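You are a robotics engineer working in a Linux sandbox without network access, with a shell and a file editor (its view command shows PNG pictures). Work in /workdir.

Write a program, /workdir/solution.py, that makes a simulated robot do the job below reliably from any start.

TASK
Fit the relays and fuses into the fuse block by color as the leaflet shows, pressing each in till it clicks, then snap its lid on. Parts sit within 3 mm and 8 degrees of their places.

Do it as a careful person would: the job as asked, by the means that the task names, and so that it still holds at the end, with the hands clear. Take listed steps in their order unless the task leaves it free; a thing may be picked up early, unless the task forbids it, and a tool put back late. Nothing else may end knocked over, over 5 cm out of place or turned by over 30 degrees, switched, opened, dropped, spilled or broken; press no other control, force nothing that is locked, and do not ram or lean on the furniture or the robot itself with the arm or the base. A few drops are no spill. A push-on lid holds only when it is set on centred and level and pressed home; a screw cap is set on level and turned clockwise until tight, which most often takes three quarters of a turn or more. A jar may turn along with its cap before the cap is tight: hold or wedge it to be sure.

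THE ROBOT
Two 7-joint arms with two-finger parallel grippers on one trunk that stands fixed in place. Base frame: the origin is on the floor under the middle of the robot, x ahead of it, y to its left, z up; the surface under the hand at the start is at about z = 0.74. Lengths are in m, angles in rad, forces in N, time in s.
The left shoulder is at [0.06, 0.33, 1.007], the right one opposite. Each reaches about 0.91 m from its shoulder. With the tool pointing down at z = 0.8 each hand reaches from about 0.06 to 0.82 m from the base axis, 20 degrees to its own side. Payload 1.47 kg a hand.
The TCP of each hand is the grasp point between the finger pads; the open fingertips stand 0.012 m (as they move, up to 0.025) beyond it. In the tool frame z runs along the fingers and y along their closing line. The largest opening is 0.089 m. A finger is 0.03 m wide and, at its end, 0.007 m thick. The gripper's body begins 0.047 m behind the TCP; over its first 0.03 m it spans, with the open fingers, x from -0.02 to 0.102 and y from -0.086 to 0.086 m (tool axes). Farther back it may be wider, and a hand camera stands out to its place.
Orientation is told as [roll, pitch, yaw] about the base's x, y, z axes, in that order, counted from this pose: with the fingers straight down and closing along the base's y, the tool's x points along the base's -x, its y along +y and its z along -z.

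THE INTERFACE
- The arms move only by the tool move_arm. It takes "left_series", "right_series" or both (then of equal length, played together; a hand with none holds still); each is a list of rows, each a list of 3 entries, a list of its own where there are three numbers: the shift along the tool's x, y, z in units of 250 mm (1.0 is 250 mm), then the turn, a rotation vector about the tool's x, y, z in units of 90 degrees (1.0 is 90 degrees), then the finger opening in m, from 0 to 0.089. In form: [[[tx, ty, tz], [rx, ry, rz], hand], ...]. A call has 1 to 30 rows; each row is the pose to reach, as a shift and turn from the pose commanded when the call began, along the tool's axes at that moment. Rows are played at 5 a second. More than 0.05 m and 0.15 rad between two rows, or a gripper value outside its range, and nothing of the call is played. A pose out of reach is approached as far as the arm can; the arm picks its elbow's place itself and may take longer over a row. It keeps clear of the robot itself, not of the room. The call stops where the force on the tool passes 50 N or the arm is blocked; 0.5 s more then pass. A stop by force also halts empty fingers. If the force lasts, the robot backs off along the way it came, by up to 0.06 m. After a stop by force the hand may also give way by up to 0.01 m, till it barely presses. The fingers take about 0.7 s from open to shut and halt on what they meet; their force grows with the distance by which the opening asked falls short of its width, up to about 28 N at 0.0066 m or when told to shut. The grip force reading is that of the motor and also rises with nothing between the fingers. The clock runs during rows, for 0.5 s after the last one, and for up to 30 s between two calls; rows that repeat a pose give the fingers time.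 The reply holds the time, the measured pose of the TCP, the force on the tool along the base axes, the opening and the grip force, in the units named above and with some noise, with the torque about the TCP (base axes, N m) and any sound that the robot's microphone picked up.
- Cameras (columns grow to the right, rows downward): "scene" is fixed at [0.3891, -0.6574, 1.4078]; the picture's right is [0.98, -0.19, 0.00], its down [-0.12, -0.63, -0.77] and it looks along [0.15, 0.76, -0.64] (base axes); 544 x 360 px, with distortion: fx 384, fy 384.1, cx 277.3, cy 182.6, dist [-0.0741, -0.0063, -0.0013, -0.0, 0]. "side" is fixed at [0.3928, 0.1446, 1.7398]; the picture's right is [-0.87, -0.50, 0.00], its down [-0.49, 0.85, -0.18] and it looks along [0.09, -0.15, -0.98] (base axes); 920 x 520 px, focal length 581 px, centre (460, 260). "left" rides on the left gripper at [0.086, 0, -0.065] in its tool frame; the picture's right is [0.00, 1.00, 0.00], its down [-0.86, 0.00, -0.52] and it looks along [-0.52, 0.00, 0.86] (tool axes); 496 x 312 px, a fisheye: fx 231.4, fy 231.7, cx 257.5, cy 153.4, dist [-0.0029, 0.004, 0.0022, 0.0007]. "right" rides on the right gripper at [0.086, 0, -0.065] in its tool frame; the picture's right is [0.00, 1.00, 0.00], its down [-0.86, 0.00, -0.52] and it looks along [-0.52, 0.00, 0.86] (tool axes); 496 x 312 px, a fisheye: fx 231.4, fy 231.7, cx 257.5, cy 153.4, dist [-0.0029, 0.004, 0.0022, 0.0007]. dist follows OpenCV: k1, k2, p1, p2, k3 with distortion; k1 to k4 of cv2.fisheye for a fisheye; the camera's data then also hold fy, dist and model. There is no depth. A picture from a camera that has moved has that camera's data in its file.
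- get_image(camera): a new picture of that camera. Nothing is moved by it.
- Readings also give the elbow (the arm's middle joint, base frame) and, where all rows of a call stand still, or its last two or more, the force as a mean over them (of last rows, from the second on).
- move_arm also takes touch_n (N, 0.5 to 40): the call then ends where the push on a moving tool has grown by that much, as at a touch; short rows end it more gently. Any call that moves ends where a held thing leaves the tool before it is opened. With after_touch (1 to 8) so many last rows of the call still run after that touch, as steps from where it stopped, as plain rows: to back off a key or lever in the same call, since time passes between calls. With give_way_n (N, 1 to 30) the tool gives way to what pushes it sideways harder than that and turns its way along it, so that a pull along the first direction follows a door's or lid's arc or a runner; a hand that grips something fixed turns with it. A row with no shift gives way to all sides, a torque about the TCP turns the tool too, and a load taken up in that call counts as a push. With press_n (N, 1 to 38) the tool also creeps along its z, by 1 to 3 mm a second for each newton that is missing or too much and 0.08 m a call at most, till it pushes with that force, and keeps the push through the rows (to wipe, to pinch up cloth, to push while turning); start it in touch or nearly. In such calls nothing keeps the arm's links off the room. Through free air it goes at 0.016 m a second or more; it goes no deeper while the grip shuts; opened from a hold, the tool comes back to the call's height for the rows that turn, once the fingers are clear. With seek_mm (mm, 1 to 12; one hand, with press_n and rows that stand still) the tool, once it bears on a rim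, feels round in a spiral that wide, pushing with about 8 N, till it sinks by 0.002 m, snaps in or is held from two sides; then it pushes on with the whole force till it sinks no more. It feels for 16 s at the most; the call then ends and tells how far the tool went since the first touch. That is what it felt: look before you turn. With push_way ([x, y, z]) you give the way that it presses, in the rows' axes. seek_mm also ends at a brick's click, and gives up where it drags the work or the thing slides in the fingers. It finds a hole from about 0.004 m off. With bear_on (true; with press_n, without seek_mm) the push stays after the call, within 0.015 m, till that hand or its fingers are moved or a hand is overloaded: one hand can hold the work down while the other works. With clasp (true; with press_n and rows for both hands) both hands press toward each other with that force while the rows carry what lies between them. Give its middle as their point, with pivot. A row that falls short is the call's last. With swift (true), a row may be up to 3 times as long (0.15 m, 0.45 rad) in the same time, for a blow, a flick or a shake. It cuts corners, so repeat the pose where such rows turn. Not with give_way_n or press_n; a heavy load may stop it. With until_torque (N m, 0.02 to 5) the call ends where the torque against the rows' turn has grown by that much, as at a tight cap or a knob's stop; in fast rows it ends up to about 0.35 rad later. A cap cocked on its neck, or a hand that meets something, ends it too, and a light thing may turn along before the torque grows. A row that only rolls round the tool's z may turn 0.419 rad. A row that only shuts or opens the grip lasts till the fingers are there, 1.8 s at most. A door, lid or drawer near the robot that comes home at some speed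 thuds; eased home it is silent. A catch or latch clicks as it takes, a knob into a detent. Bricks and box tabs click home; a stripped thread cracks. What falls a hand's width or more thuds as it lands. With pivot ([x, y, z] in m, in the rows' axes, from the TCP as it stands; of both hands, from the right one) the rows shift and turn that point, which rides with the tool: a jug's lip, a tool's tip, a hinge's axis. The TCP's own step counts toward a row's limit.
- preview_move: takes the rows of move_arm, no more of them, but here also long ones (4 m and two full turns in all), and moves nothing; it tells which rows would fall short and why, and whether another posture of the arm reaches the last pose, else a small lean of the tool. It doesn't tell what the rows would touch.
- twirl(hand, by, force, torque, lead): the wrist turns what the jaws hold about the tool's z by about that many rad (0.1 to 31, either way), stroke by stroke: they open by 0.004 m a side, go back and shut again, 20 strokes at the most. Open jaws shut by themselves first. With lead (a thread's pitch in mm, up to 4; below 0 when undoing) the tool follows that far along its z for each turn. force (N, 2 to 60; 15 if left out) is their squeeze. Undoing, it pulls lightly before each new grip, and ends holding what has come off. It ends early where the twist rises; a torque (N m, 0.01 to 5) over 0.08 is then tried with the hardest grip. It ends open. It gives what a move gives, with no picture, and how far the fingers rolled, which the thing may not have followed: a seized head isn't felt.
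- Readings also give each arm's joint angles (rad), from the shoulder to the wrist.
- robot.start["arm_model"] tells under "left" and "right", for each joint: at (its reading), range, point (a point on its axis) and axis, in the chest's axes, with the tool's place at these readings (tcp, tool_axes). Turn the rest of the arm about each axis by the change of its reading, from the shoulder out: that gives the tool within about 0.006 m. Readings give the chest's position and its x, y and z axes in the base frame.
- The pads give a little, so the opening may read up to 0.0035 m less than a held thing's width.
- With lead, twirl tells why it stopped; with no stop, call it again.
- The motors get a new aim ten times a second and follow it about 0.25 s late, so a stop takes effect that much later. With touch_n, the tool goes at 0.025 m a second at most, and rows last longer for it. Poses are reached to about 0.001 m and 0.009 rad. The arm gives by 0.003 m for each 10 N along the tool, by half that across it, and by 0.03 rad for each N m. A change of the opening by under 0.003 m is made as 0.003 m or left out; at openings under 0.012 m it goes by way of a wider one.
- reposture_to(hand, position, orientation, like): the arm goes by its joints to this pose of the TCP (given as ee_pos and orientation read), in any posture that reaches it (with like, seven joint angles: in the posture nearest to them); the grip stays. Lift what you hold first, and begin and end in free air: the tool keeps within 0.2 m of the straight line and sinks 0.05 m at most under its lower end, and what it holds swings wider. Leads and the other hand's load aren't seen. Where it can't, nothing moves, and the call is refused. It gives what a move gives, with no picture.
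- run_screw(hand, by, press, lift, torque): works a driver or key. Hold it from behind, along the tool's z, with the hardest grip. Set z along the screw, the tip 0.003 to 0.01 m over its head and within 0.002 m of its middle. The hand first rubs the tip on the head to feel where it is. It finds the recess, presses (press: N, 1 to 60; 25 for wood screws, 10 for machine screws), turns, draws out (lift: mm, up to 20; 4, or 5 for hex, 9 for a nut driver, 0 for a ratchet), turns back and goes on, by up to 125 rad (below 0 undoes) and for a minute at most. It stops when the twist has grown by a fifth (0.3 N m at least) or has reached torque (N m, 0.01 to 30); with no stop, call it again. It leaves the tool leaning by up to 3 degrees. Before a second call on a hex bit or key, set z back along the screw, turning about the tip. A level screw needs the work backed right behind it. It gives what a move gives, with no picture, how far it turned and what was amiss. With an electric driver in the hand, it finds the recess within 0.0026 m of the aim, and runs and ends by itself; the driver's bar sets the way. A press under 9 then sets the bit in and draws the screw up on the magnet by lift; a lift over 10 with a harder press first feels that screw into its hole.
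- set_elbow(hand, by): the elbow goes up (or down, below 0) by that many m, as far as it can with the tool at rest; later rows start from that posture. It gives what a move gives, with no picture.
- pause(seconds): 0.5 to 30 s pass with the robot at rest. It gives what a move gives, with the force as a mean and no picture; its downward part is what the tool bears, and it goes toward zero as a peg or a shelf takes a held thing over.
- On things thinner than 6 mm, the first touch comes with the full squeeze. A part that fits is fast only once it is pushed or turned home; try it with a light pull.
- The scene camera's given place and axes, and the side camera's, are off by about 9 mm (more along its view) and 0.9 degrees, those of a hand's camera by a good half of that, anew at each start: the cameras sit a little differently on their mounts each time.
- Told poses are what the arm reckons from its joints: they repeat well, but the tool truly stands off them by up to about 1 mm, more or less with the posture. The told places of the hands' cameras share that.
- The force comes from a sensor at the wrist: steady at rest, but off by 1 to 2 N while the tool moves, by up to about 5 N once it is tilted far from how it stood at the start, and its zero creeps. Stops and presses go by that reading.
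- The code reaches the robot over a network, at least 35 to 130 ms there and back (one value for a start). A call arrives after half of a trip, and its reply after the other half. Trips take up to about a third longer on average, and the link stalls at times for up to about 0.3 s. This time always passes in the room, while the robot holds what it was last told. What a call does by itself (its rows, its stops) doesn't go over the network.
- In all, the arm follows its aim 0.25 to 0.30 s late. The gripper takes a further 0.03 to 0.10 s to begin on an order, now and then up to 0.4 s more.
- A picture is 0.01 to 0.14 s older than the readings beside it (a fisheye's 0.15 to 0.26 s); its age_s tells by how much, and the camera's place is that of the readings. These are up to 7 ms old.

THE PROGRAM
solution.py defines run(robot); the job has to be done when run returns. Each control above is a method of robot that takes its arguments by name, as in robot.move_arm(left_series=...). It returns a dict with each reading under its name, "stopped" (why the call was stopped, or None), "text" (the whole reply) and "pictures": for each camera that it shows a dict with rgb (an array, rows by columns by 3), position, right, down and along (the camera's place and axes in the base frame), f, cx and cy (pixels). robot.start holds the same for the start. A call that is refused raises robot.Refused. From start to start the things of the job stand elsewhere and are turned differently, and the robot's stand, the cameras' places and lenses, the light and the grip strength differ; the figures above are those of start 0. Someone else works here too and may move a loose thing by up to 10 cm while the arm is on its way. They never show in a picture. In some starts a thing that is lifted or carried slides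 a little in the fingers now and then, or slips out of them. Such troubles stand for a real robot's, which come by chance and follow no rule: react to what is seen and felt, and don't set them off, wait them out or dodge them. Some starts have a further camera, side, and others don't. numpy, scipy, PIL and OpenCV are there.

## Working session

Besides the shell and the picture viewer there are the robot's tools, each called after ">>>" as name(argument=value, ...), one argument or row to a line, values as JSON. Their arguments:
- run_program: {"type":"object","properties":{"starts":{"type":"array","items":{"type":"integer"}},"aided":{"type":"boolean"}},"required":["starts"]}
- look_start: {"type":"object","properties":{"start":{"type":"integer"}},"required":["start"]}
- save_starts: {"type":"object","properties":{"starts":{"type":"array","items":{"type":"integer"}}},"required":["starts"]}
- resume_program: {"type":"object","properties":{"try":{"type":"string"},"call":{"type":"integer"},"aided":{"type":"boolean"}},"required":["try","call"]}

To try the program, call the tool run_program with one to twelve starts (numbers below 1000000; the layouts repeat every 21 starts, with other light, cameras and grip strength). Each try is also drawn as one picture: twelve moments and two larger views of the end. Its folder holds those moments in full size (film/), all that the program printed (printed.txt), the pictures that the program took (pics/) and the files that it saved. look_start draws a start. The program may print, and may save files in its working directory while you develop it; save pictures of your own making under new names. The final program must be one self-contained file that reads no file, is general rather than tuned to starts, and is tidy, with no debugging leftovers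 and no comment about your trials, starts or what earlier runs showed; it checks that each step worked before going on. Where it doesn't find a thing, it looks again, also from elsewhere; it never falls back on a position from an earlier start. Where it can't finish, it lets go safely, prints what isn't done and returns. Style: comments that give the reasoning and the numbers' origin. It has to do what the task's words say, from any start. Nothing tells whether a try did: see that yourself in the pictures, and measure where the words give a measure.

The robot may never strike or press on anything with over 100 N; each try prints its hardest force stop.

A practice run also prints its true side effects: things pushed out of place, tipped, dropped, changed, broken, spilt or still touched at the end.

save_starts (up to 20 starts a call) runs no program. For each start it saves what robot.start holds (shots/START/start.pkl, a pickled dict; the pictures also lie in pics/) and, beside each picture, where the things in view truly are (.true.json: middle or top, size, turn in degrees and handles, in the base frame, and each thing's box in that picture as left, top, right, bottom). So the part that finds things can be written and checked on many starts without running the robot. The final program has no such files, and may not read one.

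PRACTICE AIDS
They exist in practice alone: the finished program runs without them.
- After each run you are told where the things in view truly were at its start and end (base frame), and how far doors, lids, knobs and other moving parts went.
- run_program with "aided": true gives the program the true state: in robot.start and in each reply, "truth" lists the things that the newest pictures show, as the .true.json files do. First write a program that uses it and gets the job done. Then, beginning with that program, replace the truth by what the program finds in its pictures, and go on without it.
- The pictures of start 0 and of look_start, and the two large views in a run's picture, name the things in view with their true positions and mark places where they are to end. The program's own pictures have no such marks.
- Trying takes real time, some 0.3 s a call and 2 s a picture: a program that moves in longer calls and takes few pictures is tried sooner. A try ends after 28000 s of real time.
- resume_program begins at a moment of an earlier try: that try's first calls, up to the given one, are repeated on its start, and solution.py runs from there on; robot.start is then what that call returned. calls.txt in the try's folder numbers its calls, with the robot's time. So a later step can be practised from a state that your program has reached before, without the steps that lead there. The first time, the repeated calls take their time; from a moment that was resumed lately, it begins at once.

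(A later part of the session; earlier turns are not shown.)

```bash
cd /workdir && cat src/j_handling.py src/k_job.py
```

```text
# ---------------------------------------------------------------- handling a part

TOUCH = 4.0     # N: above the 1 to 2 N by which the sensor is off while the tool moves
QUARTER = pose(R=yawed(np.pi / 2))


class Handler(Scene):
    """Takes parts up, passes them from hand to hand and puts them down."""

    def __init__(self, robot):
        super().__init__(robot)
        self.held = {hand: None for hand in HANDS}      # a Part with its pose in the tool's frame
        self.failures = []      # (hand, tool pose) of the holds that came to nothing
        self.astray = None      # the point about which something has to be looked for

    def lost(self, why, point):
        self.astray = point
        return Trouble(why)

    def hold(self, hand, part):
        if any(thing is not None and thing.shape is LID for thing in (part, self.held[hand])):
            self.table.headroom = LID_HEADROOM if part is None else HEADROOM
        self.held[hand], self.arms.load[hand] = part, [] if part is None else part.boxes

    def width(self, hand):
        part = self.held[hand]
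        return 2 * np.abs(part.pose[1, :3]) @ part.shape.hull[1]

    def gripping(self, hand):
        """The pads give, so the opening reads up to 3.5 mm less than the width of what they hold."""
        return -4 * MM < self.arms.gap(hand) - self.width(hand) < 2.5 * MM

    def check_grip(self, hand):
        if self.arms.gap(hand) < 3 * MM:
            self.hold(hand, None)
            raise self.lost(f"it slipped out of the {hand} hand", self.arms.tool(hand)[:3, 3])
        if not self.gripping(hand):
            raise Trouble(f"it sits askew in the {hand} hand")

    @contextlib.contextmanager
    def watching(self, hand):
        """A move ends where the held thing leaves the fingers; they then need a moment to shut."""
        try:
            yield
        finally:
            if self.arms.reading["stopped"]:
                self.arms.rest(hand, 3)
            self.check_grip(hand)

    def carry(self, hand, T):
        with self.watching(hand):
            self.go(hand, T)

    def feel_to(self, hand, T):
        """Goes straight to T but stops at a touch. Returns how far short of it that was."""
        if not self.arms.straight(hand, T, touch_n=TOUCH):
            self.arms.settle(hand, T)
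        return apart(self.arms.tool(hand), T)[0]

    def rise(self, hand):
        """Straight up till hand and load are above all else."""
        T = self.arms.tool(hand)
        gain = self.ceiling + 0.01 - lowest(T, self.arms.boxes(hand))
        if gain > 2 * MM:
            self.arms.straight(hand, moved(T, gain * EZ))

    def let_go(self, hand, play):
        """Opens a little and draws the fingers back along their length."""
        self.arms.jaws(hand, max(self.arms.gap(hand), self.width(hand)) + 2 * play)
        self.hold(hand, None)
        self.arms.straight(hand, backed(self.arms.tool(hand), self.ceiling))

    def hover(self, plan):
        self.park(OTHER[plan.hand])
        self.arms.opening[plan.hand] = plan.opening
        self.go(plan.hand, backed(plan.tool, self.ceiling))
        return self.picture(plan.hand)

    def approach(self, plan):
        """Goes over a part for a last look at it and its neighbours: someone may have moved them.
        A lamp's glare can wash a part out from there, so one that seems gone gets a look from elsewhere."""
        part, table, views = plan.thing, self.table, [self.hover(plan)]
        near = [other for other in table.parts if other is not part and table.shown(views, other.centre)
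                and np.linalg.norm(other.centre - part.centre) < 0.05]
        doubtful = [other for other in [part] + near if not table.confirm(other, views)]
        for other in doubtful:
            if not table.confirm(other, self.vantage(plan.hand, other.centre, views)):
                table.parts.remove(other)
                raise self.lost(f"the {other.kind} one is not where it was", other.centre)
        if doubtful:
            self.go(plan.hand, backed(plan.tool, self.ceiling))
        table.parts.remove(part)

    def line_up(self, plan):
        """Brings the hand exactly onto the line of its way in. The plan counts as failed till it has worked."""
        self.failures.append((plan.hand, plan.tool))
        self.astray = plan.thing.centre
        self.arms.settle(plan.hand, backed(plan.tool, self.ceiling))

    def take(self, plan):
        hand, arms = plan.hand, self.arms
        self.line_up(plan)
        short = self.feel_to(hand, plan.tool)
        debug("   take", hand, plan.use, "short %.1f" % (short * 1e3), arms.force(hand))
        if short > 2.5 * MM:
            arms.straight(hand, backed(plan.tool, self.ceiling))
            raise Trouble("the fingers met something on their way down")
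        if short > 0.6 * MM:
            arms.nudge(hand, -1 * MM * plan.tool[:3, 2])
        self.hold(hand, squared(plan.thing.at(inv(arms.tool(hand)) @ plan.thing.pose)))
        arms.jaws(hand, 0)
        debug("   gap %.1f of %.1f" % (arms.gap(hand) * 1e3, self.width(hand) * 1e3), arms.force(hand))
        if not self.gripping(hand):
            self.let_go(hand, 3 * MM)
            raise Trouble("the fingers got no proper hold")
        with self.watching(hand):
            self.rise(hand)
        self.failures.pop()
        self.astray = None

    def drag(self, plan):
        hand, arms = plan.hand, self.arms
        self.line_up(plan)
        arms.rest(hand)
        zero = arms.force(hand)
        short = self.feel_to(hand, plan.tool @ pose(4 * MM * EZ))
        debug("   drag", hand, "short %.1f" % (short * 1e3), plan.shift.round(3))
        if short < 8 * MM:
            shares = np.r_[0, 0, np.linspace(0, 1, 12), 1]
            arms.press(hand, 5.0, moved(arms.tool(hand), shares[:, None] * plan.shift))
            arms.relax(hand, zero)
        arms.straight(hand, backed(arms.tool(hand), self.ceiling))
        self.find_again(plan.thing.kind, plan.thing.centre + plan.shift, hand)

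    def find_again(self, kind, point, hand):
        """Sees how a part has come to rest: from where the hand is, else from two sides."""
        table = self.table
        if not (table.refit(kind, point, [self.picture(hand)]) or table.refit(kind, point, self.study(point))):
            raise self.lost("it did not stay where it was put", point)
        self.astray = None

    def measure(self, hand, views):
        """Refits the held thing to both cameras' views."""
        part, known = self.held[hand], self.table.known()
        for h in HANDS:
            boxes = placed(self.arms.tool(h), hand_boxes(self.arms.gap(h)))
            known += [(b, "dark") for b in boxes[:6]] + [(b, "room") for b in boxes[6:]]
        score, seen = fit_held([Sight(view, known) for view in views], part, self.arms.tool(hand))
        debug("   measure", hand, "%.2f" % score, np.round((seen.pose - part.pose)[:3, 3] * 1e3, 1), "%.1f deg" % np.degrees(apart(seen.pose, part.pose)[1]))
        if score > 0.12:        # a black relay between black fingers scores from 0.13 up
            self.hold(hand, seen)

    def inspect(self, hand):
        """Shows the held part to both cameras."""
        self.park(OTHER[hand])
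        self.carry(hand, self.meeting(hand))
        own = self.picture(hand)
        self.go(OTHER[hand], self.meeting(OTHER[hand]) @ pose(-0.07 * EZ))
        self.measure(hand, [own, self.picture(OTHER[hand])])

    def inspect_lid(self, hand):
        """The hand's own camera sees the lid's long sides, and the other one is sent to see its end."""
        other, views = OTHER[hand], [self.picture(hand)]
        ends = apply(self.arms.tool(hand) @ self.held[hand].pose, corners(LID_BODY)[[1, 3]] * (0, 1, 1))
        for _ in range(2):
            views += self.vantage(other, ends[np.argmax(SIDE[other] * ends[:, 1])], views[1:])
        self.park(other)
        self.check_grip(hand)
        self.measure(hand, views)

    def meeting(self, taker):
        """Where the taker holds a part at a hand-over: in front of the block, with both hands leaning
        45 degrees towards each other and 15 degrees back, which keeps the wrists off their stops."""
        R = turn(0.26 * EY) @ pointing(np.pi, -SIDE[taker] * np.pi / 4 * EX)
        return pose([self.block[0, 3] - 0.18, 0.015 * SIDE[taker], self.height + 0.145], R)

    def head_hold(self, giver):
        """The taker's pose in the part's frame: crosswise to the giver's fingers, and as deep on
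        the head as leaves 2.5 mm between the hands; that has to be 7 mm at least."""
        part = self.held[giver]
        y = SIDE[giver] * np.round(part.pose[2, :3]) * (1, 1, 0)
        width = np.abs(y) @ part.shape.size
        giving = placed(inv(part.pose), hand_boxes(self.width(giver) + 4 * MM))
        for depth in np.arange(14, 6.9, -0.5) * MM if abs(y).sum() == 1 else ():
            hold = pose((part.shape.size[2] - depth + fingertip(width)) * EZ, np.stack([np.cross(y, -EZ), y, -EZ], 1))
            if min(clearance(hold[None], hand_boxes(width + play), giving)[0] for play in (0, 14 * MM)) > 2.5 * MM:
                return hold
        raise Trouble("too little of its head is free for the other hand")

    def pass_on(self, giver):
        """Hands the part over, so that the other hand has it by the head."""
        taker, arms = OTHER[giver], self.arms
        hold = self.head_hold(giver)
        self.carry(giver, self.meeting(taker) @ inv(self.held[giver].pose @ hold))
        own = self.picture(giver)
        arms.opening[taker] = np.abs(hold[:3, 1]) @ self.held[giver].shape.size + 14 * MM
        self.go(taker, self.meeting(taker) @ pose(-0.06 * EZ))
        self.check_grip(giver)
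        self.measure(giver, [own, self.picture(taker)])
        part = self.held[giver].at(arms.tool(giver) @ self.held[giver].pose)
        T = part.pose @ self.head_hold(giver)
        arms.straight(taker, T @ pose(-0.03 * EZ))
        short = self.feel_to(taker, T)
        debug("   taker short %.1f" % (short * 1e3), "at %.1f" % (1e3 * (inv(part.pose) @ T)[2, 3]), arms.force(taker))
        if short > 2 * MM:
            self.part_hands(taker)
            raise Trouble("the hands met")
        self.hold(taker, squared(part.at(inv(arms.tool(taker)) @ part.pose)))
        arms.jaws(taker, 0)
        debug("   gap %.1f of %.1f" % (arms.gap(taker) * 1e3, self.width(taker) * 1e3), arms.force(taker), arms.force(giver))
        if not self.gripping(taker):
            self.part_hands(taker)
            raise Trouble("the other hand got no proper hold")
        self.part_hands(giver)
        self.check_grip(taker)
        self.measure(taker, [self.picture(giver), self.picture(taker)])

    def part_hands(self, hand):
        """One hand leaves the part to the other."""
        if self.held[hand] is not None:
            self.arms.jaws(hand, self.width(hand) + 10 * MM)
            self.hold(hand, None)
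        self.arms.straight(hand, self.arms.tool(hand) @ pose(-0.07 * EZ))

    def laid(self, hand):
        """The tool's axes with which the held part lies flat, or so nearly that it falls flat,
        turning the tool about its closing line as little as will do."""
        part = self.held[hand]
        options = []
        for angle in np.radians(np.arange(-60, 61, 1.0)):
            R = pointing(0) @ turn(angle * EY)
            up = np.abs((R @ part.pose[:3, :3])[2])
            body, fingers = lowest(pose(R=R), part.boxes), lowest(pose(R=R), self.arms.boxes(hand)[:11])
            off_flat = np.arccos(min(1, max(up[1], up[0] - 0.02 * (part.shape is not BIG_RELAY))))
            options.append((off_flat + 0.1 * abs(angle) + 100 * max(0, body + 0.5 * MM - fingers), angle))
        return pointing(0) @ turn(min(options)[1] * EY)

    def free_spots(self):
        """Points on bare table that both hands reach with ease, the roomiest first."""
        table = self.table
        taken = ~table.top | footprint(table.obstacles() + table.bumps, table.grid)
        room = cv2.distanceTransform(np.pad(~taken, 1).astype(np.uint8), cv2.DIST_L2, 5)[1:-1, 1:-1] * CELL
        points, room = table.grid[::5, ::5].reshape(-1, 3), room[::5, ::5].ravel()
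        worth = np.minimum(room, 0.075) - 0.1 * np.linalg.norm(points[:, :2] - (0.4, 0), axis=1)
        for hand in HANDS:
            worth -= ~in_reach(hand, pose(points + 0.03 * EZ, DOWN), 0.05) | (points[:, 0] < 0.33)
        return points[np.argsort(-worth)[:8]]

    def put_down(self, hand):
        """Lays the held part on a free spot and finds out how it came to rest."""
        part, R, arms = self.held[hand], self.laid(hand), self.arms
        self.park(OTHER[hand])
        now = arms.posture(hand)
        for spot in self.free_spots():
            tools = pose(spot, yawed(np.radians(np.arange(0, 360, 15))) @ R)
            tools[:, :3, 3] += spot - apply(tools, part.centre[None])[:, 0]
            tools[:, 2, 3] += self.height - lowest(tools, part.boxes)
            q = posture(hand, tools)
            cost = np.abs(q[:, 6] - now[6]) + np.abs(q[:, 6] - np.pi) + 3 * np.linalg.norm(q[:, 3:6] - now[3:6], axis=1)
            good = reaches(hand, tools, self.ceiling) & (stretch(hand, backed(tools, self.ceiling)) > 0.25) & (
                clearance(tools, hand_boxes(self.width(hand) + 14 * MM), self.table.obstacles()) > 0.01)
            if good.any():
                break
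        else:
            raise Trouble("there is no room to put it down")
        T = tools[np.where(good, cost, np.inf).argmin()]
        self.go(hand, moved(T, (self.table.headroom + 0.012) * EZ))
        self.set_down(hand, T)
        point = (arms.tool(hand) @ part.pose @ part.shape.body[0])[:3, 3]
        self.let_go(hand, 7 * MM)
        self.find_again(part.kind, point, hand)

    def set_down(self, hand, T):
        """Lowers the load towards the pose T till it stands. If something else is in the way, it is lifted again."""
        arms = self.arms
        arms.rest(hand)
        zero = arms.force(hand)
        arms.straight(hand, moved(T, 0.012 * EZ), touch_n=TOUCH)
        if arms.tool(hand)[2, 3] > T[2, 3] + 0.015 and arms.gap(hand) > 3 * MM:
            self.table.bumps.append((pose(T[:3, 3]), np.array([0.04, 0.04, 0.03])))
            self.rise(hand)
            raise self.lost("something lies where it was to be put down", T[:3, 3])
        arms.straight(hand, moved(T, -5 * MM * EZ), step=2 * MM, touch_n=3.0)
        arms.rest(hand)
        debug("   down %.1f" % (1e3 * (arms.tool(hand)[2, 3] - T[2, 3])), arms.force(hand) - zero)
        arms.relax(hand, zero)

    def abandon(self, hand):
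        """Lowers the load where it is till it rests on something, and lets go of it."""
        T = self.arms.tool(hand)
        self.arms.rest(hand)
        zero, drop = self.arms.force(hand), lowest(T, self.arms.boxes(hand)) - self.height
        self.arms.straight(hand, moved(T, -drop * EZ), step=4 * MM, touch_n=3.0)
        self.arms.relax(hand, zero)
        self.astray = self.arms.tool(hand)[:3, 3]
< truncated 5 characters >   self.let_go(hand, 5 * MM)


def fit_held(sights, part, tool):
    """How a held thing sits in the tool's frame. Returns (score, thing).

    It is mostly within 2 mm of how it was taken. It may also have slid and turned between the pads,
    and a big relay, being square, may have lain a quarter turn from how it seemed to.
    """
    outline, spread = OUTLINES[part.shape], np.array([2.5 * MM, 0.7 * MM, 2.5 * MM, 0, 0.12, 0])

    def fit(T, handicap=0.0):
        for blur, size in ((2.0, 1.0), (1.0, 0.3)):
            score, T = outline.refine(sights, part.stuff, T, tool[:3, :3], size * spread, blur, 0.008 * size ** 2)
        return score - handicap, T

    pads, shifts = pose(0.018 * EZ), np.arange(-24, 25, 3) * MM
    slides = tool @ stepped(pads, [(x, 0, z, 0, angle, 0) for x in shifts for z in shifts
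                                   for angle in np.radians(np.arange(-36, 37, 12))]) @ inv(pads) @ part.pose
    scores = outline.score(sights, part.stuff, slides, 2.0)
    score, T = max(fit(tool @ part.pose), fit(slides[scores.argmax()], 0.08), key=lambda f: f[0])
    if part.shape is BIG_RELAY:
        score, T = max((score, T), fit(T @ QUARTER, 0.02), key=lambda f: f[0])
    return score, squared(part.at(inv(tool) @ T))


def squared(part):
    """A held part as the pads force it to be: centred between them, with a face flat on each."""
    R = part.pose[:3, :3]
    normal = R[:, np.abs(R[1]).argmax()]
    normal = normal * np.sign(normal[1])
    middle = part.shape.hull[0]
    centre = (part.pose @ middle)[:3, 3] * (1, 0, 1)
    return part.at(pose(centre, turn(np.cross(normal, EY)) @ R) @ inv(middle))


# ---------------------------------------------------------------- the job

PATIENCE = 6000     # s: four times what the job takes


def rocking(T, tilt, twist):
    """Poses that twist T to and fro about the upright while its lean goes round twice."""
    phase = np.linspace(0, 2 * np.pi, 11)[1:]
    lean = tilt * np.sin(phase / 2)
    turns = np.stack([lean * np.sin(2 * phase), lean * np.cos(2 * phase), twist * np.sin(phase)], 1)
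    return pose(T[:3, 3], turn(turns) @ T[:3, :3])


class Job(Handler):
    """Fills the sockets in the leaflet's order and closes the block."""

    def __init__(self, robot):
        super().__init__(robot)
        self.attempts_to_put_down = 0

    def push_home(self, hand, home, entry, tilt, twist):
        """Presses the load down towards the tool pose home till it clicks; returns whether it did.

        Giving way sideways lets the lead-in centre it. If it stays more than entry over home it stands
        on the rim, and the hand feels round for the hole. A slight tilt or twist makes it catch on the
        collar, so it is rocked as the push grows; 32 N keep the jolt at the end well under 100 N.
        """
        arms = self.arms

        def press(force, poses, **options):
            arms.press(hand, force, poses, **options)
            debug("      press", force, *options, np.round((arms.tool(hand) - home)[:3, 3] * 1e3, 1), arms.force(hand), (arms.reading["stopped"] or "")[24:80])
            return arms.tool(hand)[2, 3] - home[2, 3]

        arms.rest(hand)
        zero, pivot = arms.force(hand), self.held[hand].pose[:3, 3].tolist()
        arms.sounds.clear()
        for force in (9, 15):
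            left = press(force, [arms.tool(hand)] * 7, give_way_n=1.5)
        if left > entry and not arms.clicked():
            arms.relax(hand, zero)
            left = press(15, [arms.tool(hand)] * 3, seek_mm=5)
        for force in (19, 23, 27, 30, 32):
            if not arms.clicked() and abs(left) < 7.5 * MM:
                left = press(force, rocking(arms.tool(hand), tilt, twist), pivot=pivot)
            if not arms.clicked() and abs(left) < 7.5 * MM and force > 20:
                left = press(force, [arms.tool(hand)] * 7, give_way_n=1.5)
        arms.relax(hand, zero)
        return arms.clicked()

    def tamp(self, hand, top):
        """Presses with shut fingers on what stands at or over a point, harder and harder, till it clicks.
        Returns whether it did, and how far over the point the fingers ended."""
        arms = self.arms
        arms.jaws(hand, 0)
        T = pose(top, arms.tool(hand)[:3, :3]) @ pose(-fingertip(0) * EZ)
        arms.straight(hand, moved(T, 0.025 * EZ))
        arms.rest(hand)
        zero = arms.force(hand)
        arms.sounds.clear()
        touched = self.feel_to(hand, moved(T, -5 * MM * EZ)) > 1.5 * MM
        for force in (12, 18, 24, 28, 32):
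            if touched and not arms.clicked():
                arms.press(hand, force, [arms.tool(hand)] * 7, give_way_n=2.0)
                debug("      tamp", force, np.round((arms.tool(hand) - T)[:3, 3] * 1e3, 1), arms.force(hand))
        arms.relax(hand, zero)
        left = arms.tool(hand)[2, 3] - T[2, 3]
        arms.straight(hand, moved(T, 0.05 * EZ))
        return arms.clicked(), left

    def aim(self, hand, socket):
        """The tool's pose that has the held part in its seat, the handier way round."""
        tools = self.blocks[hand] @ seat(socket) @ pose(R=yawed(np.array([0, np.pi]))) @ inv(self.held[hand].pose)
        cost = np.abs(posture(hand, tools)[:, 6] - np.pi) + 10 * ~in_reach(hand, moved(tools, 0.05 * EZ), 0.004)
        return tools[cost.argmin()]

    def by_head(self, hand):
        """Whether the hold still does for pushing: along the part, with the tips clear of the collar."""
        part = self.held[hand]
        tips = apply(inv(part.pose), np.array([[x, 0, fingertip(self.width(hand))] for x in (-15 * MM, 0, 15 * MM)]))
        return (part.pose[2, 2] < -0.9 and np.abs(tips[1, :2]).max() < 8 * MM
                and tips[:, 2].min() > 6.5 * MM and tips[1, 2] < part.shape.size[2] - 4 * MM)

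    def enter(self, hand, home, height, entry, tilt, twist):
        """Lowers the load from over the tool pose home and pushes it there; height is where it first
        may touch. Returns whether it clicked, and whether it is at least in its place."""
        self.carry(hand, moved(home, 0.05 * EZ))
        with self.watching(hand):
            if self.feel_to(hand, moved(home, (height + 4 * MM) * EZ)) > 3 * MM:
                return False, False
        clicked = self.push_home(hand, home, entry, tilt, twist)
        return clicked, clicked or abs(self.arms.tool(hand)[2, 3] - home[2, 3]) < 6 * MM

    def insert(self, hand, socket):
        """Seats the part that the hand holds by its head. If the blades don't find their slots,
        it is looked at again, and a big relay is also tried a quarter turn round."""
        seated, shape = self.blocks[hand] @ seat(socket), self.held[hand].shape
        for attempt in range(3):
            if attempt:
                self.inspect(hand)
            if attempt == 2 and shape is BIG_RELAY:
                self.hold(hand, self.held[hand].at(self.held[hand].pose @ QUARTER))
            if not self.by_head(hand):
                raise Trouble("it has slid in the fingers")
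            self.park(OTHER[hand])
            clicked, placed_in = self.enter(hand, self.aim(hand, socket), BLADE, 7.5 * MM, 0.025, 0.04)
            if placed_in:
                break
            self.rise(hand)
            self.arms.rest(hand, 3)
            if self.arms.gap(hand) < 3 * MM:        # its blades held it back in the socket
                break
            self.check_grip(hand)
        else:
            raise Trouble("it does not go into its socket")
        self.let_go(hand, 3.5 * MM)
        if not (clicked and self.arms.clicked()):   # let go of, a part that has jammed in the hold can right itself
            clicked, left = self.tamp(hand, seated[:3, 3] + shape.size[2] * EZ)
            if not clicked and left < -2.5 * MM:
                raise self.lost("it did not stay in its socket", seated[:3, 3])
            if not clicked:
                self.table.add(Part(socket[0], moved(seated, left * EZ), 0.2))
                raise Trouble("it did not click")
        self.table.seated.append(socket)

    def locate(self, known):
        """Makes sure of a thing's place, and of whatever has gone astray."""
        table, point = self.table, self.astray
        self.astray = None
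        if point is not None or not known():
            self.search(lambda: known() and (point is None or table.complete()), point)
        if not known():
            raise Trouble("it is nowhere to be seen")

    def choose(self, kind, home):
        """What to do next for a part of this kind: take it, or first get it or a neighbour clear."""
        table = self.table
        parts = [part for part in table.parts if part.kind == kind]
        plan = best_of(plan_part(table, part, home, self.failures) for part in parts)
        if plan is None or plan.room < 2 * MM or plan.worth < 1:
            plan = best_of([plan] + [plan_drag(table, part, self.failures) for part in parts])
        return plan or best_of(plan_part(table, other, None, self.failures) for other in table.parts
                               if other.kind != kind and gaps(other.boxes, parts[0].boxes).min() < 0.02)

    def scrutinise(self, part):
        """A closer look at a part that is hard to get at or was hard to make out."""
        table, views = self.table, self.study(part.centre)
        table.parts.remove(part)
        better = table.refit(part.kind, part.centre, views)
        if better is None and not table.confirm(part, views):
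            raise self.lost("it is not where it was", part.centre)
        if better is None:
            table.add(part)
        (better or part).studied = True

    def fit(self, socket):
        kind, table = socket[0], self.table
        for _ in range(8):
            self.locate(lambda: any(part.kind == kind for part in table.parts))
            plan = self.choose(kind, self.block @ seat(socket))
            if plan is None:
                raise Trouble("the fingers can't get at it")
            part, hand = plan.thing, plan.hand
            debug(kind, plan.use, hand, "room %.1f worth %.1f" % (plan.room * 1e3, plan.worth), "t", self.arms.reading["t"])
            if not part.studied and (plan.room < 3 * MM or part.score < 0.5 or abs(part.pose[2, :3]).max() < 0.99):
                self.scrutinise(part)
                continue
            self.approach(plan)
            if plan.use == "drag":
                self.drag(plan)
                continue
            self.take(plan)
            if plan.use == "fit":
                return self.insert(hand, socket)
            if plan.use == "pass":
                self.pass_on(hand)
                return self.insert(OTHER[hand], socket)
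            self.put_down(hand)
        raise Trouble("it could not be got into a hand by its head")

    def take_lid(self):
        table = self.table
        self.locate(lambda: table.lid is not None)
        plan = plan_lid(table, self.failures)
        if plan is None:
            raise Trouble("the fingers can't get at its handle")
        debug("lid", plan.hand, "room %.1f worth %.1f" % (plan.room * 1e3, plan.worth), plan.hold[2].round(3).tolist())
        if not table.confirm_lid([self.hover(plan)]):
            table.lid = None
            raise self.lost("it is not where it was", plan.thing.centre)
        plan.thing.pose, table.lid = table.lid, None
        self.take(plan)
        return plan.hand

    def close(self):
        """Sets the lid on and presses it home. Its rim has to find the block's edge all round, so it is
        measured in the hand first. If it does not snap, it is left on the block, to be taken anew."""
        hand = next((h for h in HANDS if self.held[h] is not None), None) or self.take_lid()

        def home():
            held = self.held[hand].pose
            return lid_home(self.blocks[hand], self.arms.tool(hand) @ held) @ inv(held)

        for _ in range(2):
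            self.carry(hand, moved(home(), 0.05 * EZ))
            self.inspect_lid(hand)
            if self.enter(hand, home(), LID_OVERLAP, 2.8 * MM, 0.01, 0.015)[0]:
                self.let_go(hand, 5 * MM)
                if not self.arms.clicked():
                    raise self.lost("it came off again", self.block[:3, 3])
                return
            with self.watching(hand):
                self.rise(hand)
        self.abandon(hand)
        raise Trouble("it did not snap on")

    def recover(self):
        """Gets both hands clear, and empty of parts; in the last resort just where they are."""
        for hand in HANDS:
            if self.held[hand] is not None and self.arms.gap(hand) < 3 * MM:
                self.hold(hand, None)
                self.astray = self.arms.tool(hand)[:3, 3]
            self.rise(hand)
        for hand in HANDS:
            if self.held[hand] is not None and self.held[hand].kind != "lid":
                self.attempts_to_put_down += 1
                (self.put_down if self.attempts_to_put_down < 3 else self.abandon)(hand)
        self.attempts_to_put_down = 0

    def persist(self, name, step, tries):
        """Tries a step till it works; returns whether it did."""
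        for _ in range(tries):
            if self.arms.reading["t"] > PATIENCE:
                break
            try:
                self.recover()
                step()
                return True
            except (Trouble, ValueError, IndexError, cv2.error) as trouble:     # a fit can also break down
                print(f"{name}: {trouble}")
                debug("TROUBLE", name, trouble, "" if isinstance(trouble, Trouble) else "CRASH " + __import__("traceback").format_exc())
        return False

    def assemble(self):
        """Does what it can, and returns what is left undone.

        A part that defeats it gets another turn after the others, which may have been in its way.
        The lid goes on only over a full block.
        """
        def empty():
            return [socket for socket in SOCKETS if socket not in self.table.seated]

        for tries in (6, 3):
            for socket in empty():
                self.persist(f"{socket[0]} part", lambda: self.fit(socket), tries)
        if not empty() and self.persist("lid", self.close, 5):
            return []
        return [f"the {socket[0]} part is not fitted" for socket in empty()] + ["the lid is not on"]

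    def withdraw(self):
        """Ends with both hands empty and well clear of the work."""
        for hand in sorted(HANDS, key=lambda h: self.held[h] is not None):
            with contextlib.suppress(Trouble):
                if self.held[hand] is not None:
                    self.abandon(hand)
                self.rise(hand)
                self.park(hand)


def run(robot):
    job = Job(robot)
    undone = job.assemble() if job.persist("looking round", job.survey, 3) else ["nothing is fitted"]
    job.withdraw()
    print("Not done: " + "; ".join(undone) if undone else "All parts are fitted and the lid is snapped on.")
    debug("RESULT", undone, job.arms.reading["t"])
```

```bash
cd /workdir && cat src/c_arms.py dev/replay.py dev/resume.py dev/ed.py
```

```text
# ---------------------------------------------------------------- the arms

class Trouble(Exception):
    """A step did not work out; whoever called it looks again and tries anew."""


DOWN = np.diag([-1.0, 1.0, -1.0])       # the tool's axes at orientation 0
SHOULDER = {hand: np.array([0.06, 0.33 * SIDE[hand], 1.007]) for hand in HANDS}
OPEN = 0.089


def pointing(yaw, lean=(0, 0, 0)):
    """Tool axes: fingers down, turned by yaw, then leant by a rotation vector."""
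    return turn(lean) @ yawed(yaw) @ DOWN


def stretch(hand, T):
    """Distance from shoulder to wrist. By the arm model the wrist lies 0.247 m behind the TCP
    and 0.076 m off the tool's axis, and the stretched arm spans 0.649 m."""
    axis = T[..., :3, 2]
    to_shoulder = SHOULDER[hand] - (T[..., :3, 3] - 0.247 * axis)
    along = (to_shoulder * axis).sum(-1)
    across = np.linalg.norm(to_shoulder - along[..., None] * axis, axis=-1)
    return np.hypot(along, across - 0.076)


def in_reach(hand, T, margin=0.012):
    """Neither stretched out nor folded against the trunk."""
    span = stretch(hand, T)
    return (span < 0.649 - margin) & (span > 0.125) & (T[..., 0, 3] > 0.2)


def posture(hand, T, near=np.radians(165)):
    """A pose as seven numbers: place, lean, and roll counted from 'camera towards the shoulder'.

    The last joint reads about 170 degrees less than this roll, so that rolls from -15 to 345
    degrees can be had; going from one to another within them never meets the joint's stop.
    """
    axis = np.cross(-EZ, T[..., :3, 2])
    lean = unit(axis) * np.arccos(np.clip(-T[..., 2, 2], -1, 1))[..., None]
    upright = turn(-lean) @ T[..., :3, :3] @ DOWN
    out = T[..., :3, 3] - 0.247 * T[..., :3, 2] - SHOULDER[hand]
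    roll = SIDE[hand] * (np.arctan2(upright[..., 1, 0], upright[..., 0, 0])
                         - np.arctan2(out[..., 1], out[..., 0]))
    return np.concatenate([T[..., :3, 3], lean, (near + wrapped(roll - near))[..., None]], -1)


def from_posture(hand, q):
    out = q[..., :3] + 0.247 * turn(q[..., 3:6])[..., 2] - SHOULDER[hand]
    return pose(q[..., :3], pointing(SIDE[hand] * q[..., 6] + np.arctan2(out[..., 1], out[..., 0]),
                                     q[..., 3:6]))


def eased(hand, postures, step, angle):
    """Poses along a line of postures, at most step and angle apart, starting and ending gently."""
    dense = np.vstack([np.linspace(a, b, 20) for a, b in zip(postures, postures[1:])])
    T = from_posture(hand, dense)
    between = inv(T[:-1]) @ T[1:]
    marks = np.r_[0, np.cumsum(1e-9 + np.maximum(np.linalg.norm(between[:, :3, 3], axis=1) / step,
                                                 Rotation.from_matrix(between[:, :3, :3]).magnitude() / angle))]
    n = int(np.ceil(marks[-1])) + 2
    pace = np.cumsum(np.minimum(np.minimum(np.arange(1, n + 1), np.arange(n, 0, -1)) / 3, 1))
    return from_posture(hand, np.stack([np.interp(pace / pace[-1] * marks[-1], marks, q) for q in dense.T], -1))


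class Arms:
    """Moves the hands by poses in the base frame and keeps the newest readings."""

    def __init__(self, robot):
        self.robot, self.reading = robot, robot.start
        self.opening = {hand: min(OPEN, robot.start[hand + "_finger_gap"]) for hand in HANDS}
        self.load = {hand: [] for hand in HANDS}    # boxes of what a hand holds, in its frame
        self.sounds = []

    def call(self, control, **arguments):
        try:
            self.reading = getattr(self.robot, control)(**arguments)
        except self.robot.Refused as refusal:
            raise Trouble(f"{control} was refused: {refusal}") from refusal
        for line in self.reading["text"].splitlines():
            if line.startswith("heard"):
                self.sounds += re.findall(r"snap|click|pop", line)
                debug("   " + line)

    def clicked(self):
        """Whether a catch has taken since the sounds were cleared, and has not popped open again."""
        return self.sounds[-1:] in (["snap"], ["click"])

    def tool(self, hand):
        R = Rotation.from_euler("xyz", self.reading[hand + "_orientation"]).as_matrix()
        return pose(self.reading[hand + "_ee_pos"], R @ DOWN)

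    def gap(self, hand):
        return max(0.0, self.reading[hand + "_finger_gap"])

    def force(self, hand):
        return np.array(self.reading[hand + "_wrist_force"])

    def posture(self, hand):
        return posture(hand, self.tool(hand), self.reading[hand + "_joint angles"][6] + np.radians(170))

    def boxes(self, hand):
        return hand_boxes(self.gap(hand)) + self.load[hand]

    def rows(self, hand, poses):
        """Rows for move_arm; the rotation vectors run on past half a turn without a jump."""
        rows, before = [], np.zeros(3)
        for T in inv(self.tool(hand)) @ np.array(poses):
            w = Rotation.from_matrix(T[:3, :3]).as_rotvec()
            before = min((w, w - 2 * np.pi * unit(w)), key=lambda v: np.linalg.norm(v - before))
            rows.append([(T[:3, 3] / 0.25).tolist(), (before / (np.pi / 2)).tolist(),
                         float(self.opening[hand])])
        return rows

    def play(self, hand, poses, **options):
        """Goes through the poses, a row each. Returns why it was stopped, or None."""
        for first in range(0, len(poses), 20):
            rows = self.rows(hand, poses[first:first + 20])
            self.call("move_arm", **{hand + "_series": rows}, **options)
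            if self.reading["stopped"]:
                return self.reading["stopped"]
        return None

    def rest(self, hand, rows=2):
        """Stands still; the force is then read as a mean."""
        self.play(hand, [self.tool(hand)] * rows)

    def jaws(self, hand, opening):
        self.opening[hand] = float(np.clip(opening, 0, OPEN))
        self.rest(hand)

    def straight(self, hand, T, step=0.012, **options):
        start = self.posture(hand)
        return self.play(hand, eased(hand, [start, posture(hand, T, start[6])], step, 0.08), **options)

    def settle(self, hand, T):
        """Takes up what is left after a move: the arm stops up to a millimetre off."""
        for _ in range(3):
            off, twist = apart(self.tool(hand), T)
            if off < 0.4 * MM and twist < 0.005:
                return
            if off > 0.015 or twist > 0.1:
                raise Trouble(f"the {hand} hand fell short")
            self.play(hand, [T, T])

    def nudge(self, hand, shift, **options):
        """A shift of the pose that is commanded; under load the hand itself follows only in part."""
        return self.play(hand, [moved(self.tool(hand), shift)] * 3, **options)

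    def press(self, hand, force, poses, **options):
        """Goes through the poses while pushing straight down, however the tool leans."""
        return self.play(hand, poses, press_n=force, push_way=(-self.tool(hand)[2, :3]).tolist(), **options)

    def relax(self, hand, zero):
        """Backs off till the hand bears next to nothing, lest it spring forward on letting go.
        The arm gives 0.3 mm per newton along the tool and half that across it."""
        for _ in range(6):
            R, push = self.tool(hand)[:3, :3], self.force(hand) - zero
            if np.linalg.norm(push) < 2.5:
                return
            self.nudge(hand, R @ (np.array([0.15, 0.15, 0.3]) * MM * (push @ R)))

    def route(self, hand, T, obstacles):
        """Poses that lead to T clear of the obstacles and of the other hand, or None.

        The straight way is tried first, then ever higher ones that draw in towards the shoulder or out.
        """
        obstacles = obstacles + placed(self.tool(OTHER[hand]), self.boxes(OTHER[hand]))
        start, end = self.posture(hand), posture(hand, T)
        for rise, draw in ((0, 0), (0.04, 0), (0.04, 0.05), (0.09, 0.05), (0.09, -0.08), (0.09, 0.12), (0.16, 0.2)):
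            points = [start, start.copy(), end.copy(), end]
            for q in points[1:3] if rise else ():
                q[:2] += draw * unit(SHOULDER[hand][:2] - q[:2])
                q[2] = max(start[2], end[2]) + rise
            path = eased(hand, points, 0.04, 0.13)
            check = np.array([self.tool(hand), *eased(hand, points, 0.012, 0.08)])
            room = gaps(placed(check, self.boxes(hand)), obstacles).min(1)
            needed = np.minimum(0.015, np.minimum(room[0], room[-1]) - 1 * MM)
            if (room >= needed).all() and room[-1].min() > 0 and in_reach(hand, path, 0.002).all():
                return path
        return None

    def travel(self, hand, T, obstacles):
        path = self.route(hand, T, obstacles)
        if path is None:
            raise Trouble(f"no clear way for the {hand} hand")
        stopped = self.play(hand, path)
        if stopped:
            raise Trouble(f"the {hand} hand was stopped on its way: {stopped}")
        if self.swivel(hand) > 0.45:
            self.call("set_elbow", hand=hand, by=0.1)

    def swivel(self, hand):
        """The third joint: 0 with the elbow up. Left to itself it drifts till a joint meets its stop."""
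        return abs(self.reading[hand + "_joint angles"][2])

    def park(self, hand, obstacles):
        """High, and out at its own side, where the other arm never needs to be."""
        T = pose([0.38, 0.45 * SIDE[hand], 1.0], pointing(np.pi))
        if apart(self.tool(hand), T)[0] > 0.01:
            if self.route(hand, T, obstacles) is None:
                # Going by the joints, the tool may sink by 0.05 m, so it first gains more than that.
                self.straight(hand, moved(self.tool(hand), 0.09 * EZ), touch_n=8.0)
            else:
                self.travel(hand, T, obstacles)
        if self.swivel(hand) > 0.7 or apart(self.tool(hand), T)[0] > 0.01:
            debug("   reposture", hand, self.reading[hand + "_joint angles"])
            with contextlib.suppress(Trouble):      # refused, the arm still works as it stands
                self.call("reposture_to", hand=hand, position=T[:3, 3].tolist(), orientation=[0, 0, np.pi],
                          like=[-0.36, -0.5, 0, 2.4, 0, 1.2, 0])

    def go(self, hand, T, obstacles):
        """An arm that has wound itself up is straightened out on the way, unless it carries something."""
        self.travel(hand, T, obstacles)
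        if not self.load[hand] and (self.swivel(hand) > 1.3 or apart(self.tool(hand), T)[0] > 0.01):
            self.park(hand, obstacles)
            self.travel(hand, T, obstacles)
        off, twist = apart(self.tool(hand), T)
        if off > 0.01 or twist > 0.08:
            raise Trouble(f"the {hand} hand fell short")
from lib import *
import pickle as _pickle, types
_h=open('/workdir/dev/hooks.py').read()
exec(_h[_h.index('def _state'):_h.index('def _truth')])
class Run:
    def __init__(s,name):
        s.name=name; s.dir=sorted(glob.glob(f'/workdir/runs/{name}*'))[0]
        s.L=pickle.load(open(s.dir+'/log.pkl','rb')); s.N=pickle.load(open(s.dir+'/notes.pkl','rb'))
        s.start=s.dec(s.L[0][2])
    def dec(s,r):
        return dict(r,pictures={c:dict(p,rgb=cv2.imdecode(p['rgb'],1)) for c,p in r['pictures'].items()})
    def reading(s,c):
        while s.L[c][0]=='get_image' or not isinstance(s.L[c][2],dict): c-=1
        return s.L[c][2]
    def job(s,c,tag=None):
        i,t,b=[n for n in s.N if n[0]<=c and tag in(None,n[1])][-1]; d=pickle.loads(b)
        j=Job(types.SimpleNamespace(start=s.start,Refused=Exception)); _restore(j,d['state']); j.arms.reading=s.reading(c); j.hand=d['hand']; return j
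    def shots(s,a,b): return [c for c in range(a,b+1) if s.L[c][0]=='get_image']
    def view(s,j,c):
        h=s.L[c][1]['camera']; return View(j.eyes[h],s.dec(s.L[c][2])['pictures'][h],s.reading(c)[h+'_finger_gap'])
    def truth(s,c,kind,near):
        tr=[t for t in s.L[c][2].get('truth',[]) if kind in t['name'].split()]
        return min(tr,key=lambda t:np.linalg.norm(t['centre']-near)) if tr else None
def draw(view,boxes,colour=(0,255,0),im=None,k=2):
    if im is None: im=cv2.resize(bgr(view.rgb),None,fx=k,fy=k,interpolation=cv2.INTER_CUBIC)
    for b in boxes:
        P=corners(b)
        for i in range(8):
            for j in range(i):
                if bin(i^j).count('1')==1:
                    px=(view.project(np.linspace(P[i],P[j],8))+.5)*k-.5
                    cv2.polylines(im,[np.round(px*4).astype(np.int32)],False,colour,1,cv2.LINE_AA,2)
    return im
def sheet(ims,cols,out='/tmp/m.png'):
    ims=list(ims)
    while len(ims)%cols: ims.append(0*ims[0])
    cv2.imwrite(out,np.vstack([np.hstack(ims[i:i+cols]) for i in range(0,len(ims),cols)]))
"""resume.py RUN CALL [body file]: builds a solution that goes on from the state noted at or before CALL"""
import sys,pickle,glob,base64,zlib,os
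d=glob.glob('/workdir/runs/'+sys.argv[1])[0]
N=pickle.load(open(d+'/notes.pkl','rb'))
if len(sys.argv)<3:
    print([(i,t) for i,t,_ in N]); sys.exit()
i,tag,blob=[n for n in N if n[0]<=int(sys.argv[2])][-1]; print('state of call',i,tag)
body=open(sys.argv[3]).read() if len(sys.argv)>3 else 'def go_on(job): finish(job)\n'
open('/tmp/resume.py','w').write('''
import base64 as _b, zlib as _z
def finish(job): u=job.assemble(); job.withdraw(); print('RESULT',u)
_BLOB=%r
%s
def run(robot):
    robot.start = dict(robot.start, pictures={h: robot.get_image(camera=h)["pictures"][h] for h in HANDS})
    job = Job(robot); _restore(job, _pickle.loads(_z.decompress(_b.b64decode(_BLOB)))['state']); go_on(job)
'''%(base64.b64encode(zlib.compress(blob)).decode(),body))
os.system('/workdir/dev/build.sh /tmp/resume.py')
def edit(p, *pairs):
    p='/workdir/src/'+p; s=open(p).read()
    for a,b in pairs:
        assert s.count(a)==1,(p,a,s.count(a))
        s=s.replace(a,b)
    open(p,'w').write(s)
def between(p,a,b,new):
    p='/workdir/src/'+p; s=open(p).read(); i=s.index(a); j=s.index(b,i) if b else len(s)
    open(p,'w').write(s[:i]+new+s[j:])
```

```bash
cd /workdir && ls runs/037_start117; grep -n "" runs/037_start117/debug.txt | tail -90 | cut -c1-220
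```

```text
calls.txt
debug.txt
film
film.png
log.pkl
notes.pkl
pics
printed.txt
solution.py
200: 799       ~truth at socket err(tool) [-0.2 -0.1 -0.6] tilt 0 vs 2 yaw 90.0
201: 801       press 9 give_way_n [0.5 0.3 5.3] [-2.7 -1.   7.6] 
202: 802    heard: snap
203: 802       press 15 give_way_n [0.5 0.4 0.3] [-2.4 -2.2 14.8] 
204: 810 red pass left room 5.5 worth 6.8 t 1296.9
205: 814    confirm red 1.21 1.33 [-0.3 -0.2]
206: 821    take left pass short 0.5 [0. 0. 0.]
207: 822    gap 29.3 of 29.0 [-0.1  0.   0.1]
208: 829       ~truth before err(tool) [-0.1  0.2 -0.5] tilt 47 vs 48 yaw 75.0
209: 829    measure left 0.72 [-0.2  0.  -0.1] 0.5 deg
210: 829       ~truth after  err(tool) [-0.2  0.2 -0.6] tilt 47 vs 48 yaw 75.0
211: 834    taker short 1.1 at 35.8 [ 0.1  0.  -0.4]
212: 835    gap 8.8 of 9.0 [-0.1 -0.6 -0.4] [0.6 0.5 0.9]
213: 841       ~truth before err(tool) [-0.1 -0.2 -0.8] tilt 48 vs 48 yaw 76.0
214: 841    measure right 0.60 [0.2 0.  0.2] 1.0 deg
215: 841       ~truth after  err(tool) [ 0.2 -0.2 -0.6] tilt 48 vs 48 yaw 76.0
216: 849       ~truth at socket err(tool) [-0.2  0.  -0.1] tilt 0 vs 1 yaw 91.0
217: 851       press 9 give_way_n [0.7 0.3 5.5] [-1.3 -1.4  7.3] 
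218: 852       press 15 give_way_n [0.3 0.1 4.2] [-1.9 -1.3 14.2] 
219: 853    heard: snap
220: 853       press 19 pivot [ 0.4  0.2 -0.6] [-4.4 -2.6 19.5] 
221: 861 white pass left room 7.0 worth 6.9 t 1371.1
222: 866    confirm white 1.09 1.38 [0.1 0.1]
223: 873    take left pass short 0.8 [-0.3  0.3  0. ]
224: 875    gap 29.3 of 29.0 [-0.1  0.   0.1]
225: 882       ~truth before err(tool) [-0.3  0.2 -1.5] tilt 47 vs 50 yaw 74.0
226: 882    measure left 0.31 [-0.4 -0.   0.5] 4.1 deg
227: 882       ~truth after  err(tool) [-0.6  0.2 -0.6] tilt 51 vs 50 yaw 74.0
228: 887    taker short 0.7 at 35.3 [ 0.3  0.4 -0.5]
229: 888    gap 8.8 of 9.0 [-0.2  0.1 -0.8] [0.2 0.1 0.9]
230: 894       ~truth before err(tool) [ 0.2 -0.7 -0.1] tilt 51 vs 50 yaw 74.0
231: 894    measure right 0.31 [ 0.3  0.  -0.3] 0.5 deg
232: 894       ~truth after  err(tool) [ 0.5 -0.7 -0.4] tilt 50 vs 50 yaw 74.0
233: 903       ~truth at socket err(tool) [ 0.9 -0.1  0.1] tilt 0 vs 1 yaw 90.0
234: 905       press 9 give_way_n [0.6 0.5 5.6] [-1.9 -0.5  8.4] 
235: 906       press 15 give_way_n [0.6 0.1 4.4] [-1.  -1.2 13.9] 
236: 907       press 19 pivot [0.5 0.1 3.6] [-4.6 -1.6 19.2] 
237: 908    heard: snap
238: 908       press 23 pivot [ 0.5 -0.  -0.6] [-5.9 -2.5 22.7] 
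239: 916 orange pass left room 7.0 worth 7.0 t 1453.3
240: 921    confirm orange 1.05 1.30 [ 0.1 -0.8]
241: 928    take left pass short 0.3 [-0.5  0.2  0.1]
242: 929    gap 29.3 of 29.0 [-0.5  0.1  0.2]
243: 936       ~truth before err(tool) [ 0.1 -0.2 -0. ] tilt 47 vs 47 yaw 75.0
244: 936    measure left 0.48 [ 0.5  0.  -0.7] 1.1 deg
245: 936       ~truth after  err(tool) [ 0.7 -0.2 -0.7] tilt 48 vs 47 yaw 75.0
246: 941    taker short 1.0 at 36.3 [ 0.   0.1 -0.2]
247: 942    gap 8.8 of 9.0 [ 0.  -1.4 -0.1] [0.  0.9 1.3]
248: 948       ~truth before err(tool) [0.1 0.  0.7] tilt 48 vs 47 yaw 76.0
249: 948    measure right 0.42 [-0.5  0.  -0.1] 0.9 deg
250: 948       ~truth after  err(tool) [-0.4  0.   0.6] tilt 47 vs 47 yaw 76.0
251: 956       ~truth at socket err(tool) [-0.4 -0.1  0.2] tilt 0 vs 1 yaw 90.0
252: 958       press 9 give_way_n [0.2 0.1 7.2] [-1.8 -0.6  8.5] 
253: 959       press 15 give_way_n [ 0.1 -0.1  4.1] [-2.8 -1.1 14.4] 
254: 960       press 19 pivot [-0.5 -0.1  3.4] [-3.7 -1.5 17. ] 
255: 961    heard: snap
256: 961       press 23 pivot [-0.3 -0.1 -0.9] [-6.9 -1.9 23.2] 
257: 969 brown pass left room 7.0 worth 7.4 t 1530.8
258: 975    confirm brown 1.07 1.20 [-0.5 -0. ]
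259: 982    take left pass short 0.8 [-0.4  0.4 -0.1]
260: 984    gap 29.3 of 29.0 [-0.1  0.3 -0.3]
261: 992       ~truth before err(tool) [-0.7 -0.5  0.1] tilt 47 vs 47 yaw 75.0
262: 992    measure left 0.42 [ 0.8  0.  -0.3] 0.6 deg
263: 992       ~truth after  err(tool) [ 0.1 -0.5 -0.1] tilt 48 vs 47 yaw 75.0
264: 995    taker short 0.3 at 36.8 [ 0.1  0.4 -0.4]
265: 996    gap 8.8 of 9.0 [ 0.5 -0.2 -0.5] [0.2 0.3 0.5]
266:1002       ~truth before err(tool) [-0.9 -0.2  0.3] tilt 48 vs 46 yaw 75.0
267:1002    measure right 0.42 [ 0.9  0.  -1. ] 1.8 deg
268:1002       ~truth after  err(tool) [-0.2 -0.2 -0.7] tilt 47 vs 46 yaw 75.0
269:1010       ~truth at socket err(tool) [ 0.7 -0.4  0. ] tilt 0 vs 1 yaw 90.0
270:1012       press 9 give_way_n [0.4 0.2 5.9] [-1.7 -0.7  7.9] 
271:1013       press 15 give_way_n [0.5 0.1 4.6] [-1.7 -0.2 14.3] 
272:1014    heard: snap
273:1014       press 19 pivot [ 0.4 -0.   0. ] [-2.2 -1.5 19.5] 
274:1062    confirm lid 0.80 [-0.2 -0.4]
275:1070    refit blue [('0.14', [-3.0, 1.0, -24.0], [0.0, 1.0, 0.0]), ('0.11', [2.0, 2.0, -30.0], [0.39, 0.35, -0.85])]
276:1077    refit blue [('0.10', [-11.0, -3.0, 0.0], [0.0, 0.0, 1.0]), ('0.10', [-11.0, -3.0, 0.0], [0.0, 0.0, 1.0])]
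277:1077 blue part: it is nowhere to be seen
278:1077 TROUBLE blue part it is nowhere to be seen 
279:1126    refit blue [('0.12', [-1.0, 1.0, 0.0], [0.0, 0.0, 1.0]), ('0.12', [-1.0, 1.0, 0.0], [0.0, 0.0, 1.0])]
280:1133    refit blue [('0.10', [8.0, -7.0, -24.0], [0.0, 1.0, 0.0]), ('0.06', [3.0, 2.0, 0.0], [0.0, 0.0, 1.0])]
281:1133 blue part: it is nowhere to be seen
282:1133 TROUBLE blue part it is nowhere to be seen 
283:1172    confirm lid 0.84 [ 0.  -0.2]
284:1180    refit blue [('0.10', [9.0, -6.0, -24.0], [0.0, 1.0, 0.0]), ('0.05', [12.0, -12.0, -33.0], [-0.08, -0.35, -0.93])]
285:1187    refit blue [('0.08', [6.0, -3.0, 0.0], [0.0, 0.0, 1.0]), ('0.08', [6.0, -3.0, 0.0], [0.0, 0.0, 1.0])]
286:1187 blue part: it is nowhere to be seen
287:1187 TROUBLE blue part it is nowhere to be seen 
288:1188 Not done: the blue part is not fitted; the lid is not on
289:1188 RESULT ['the blue part is not fitted', 'the lid is not on'] 1865.9
```

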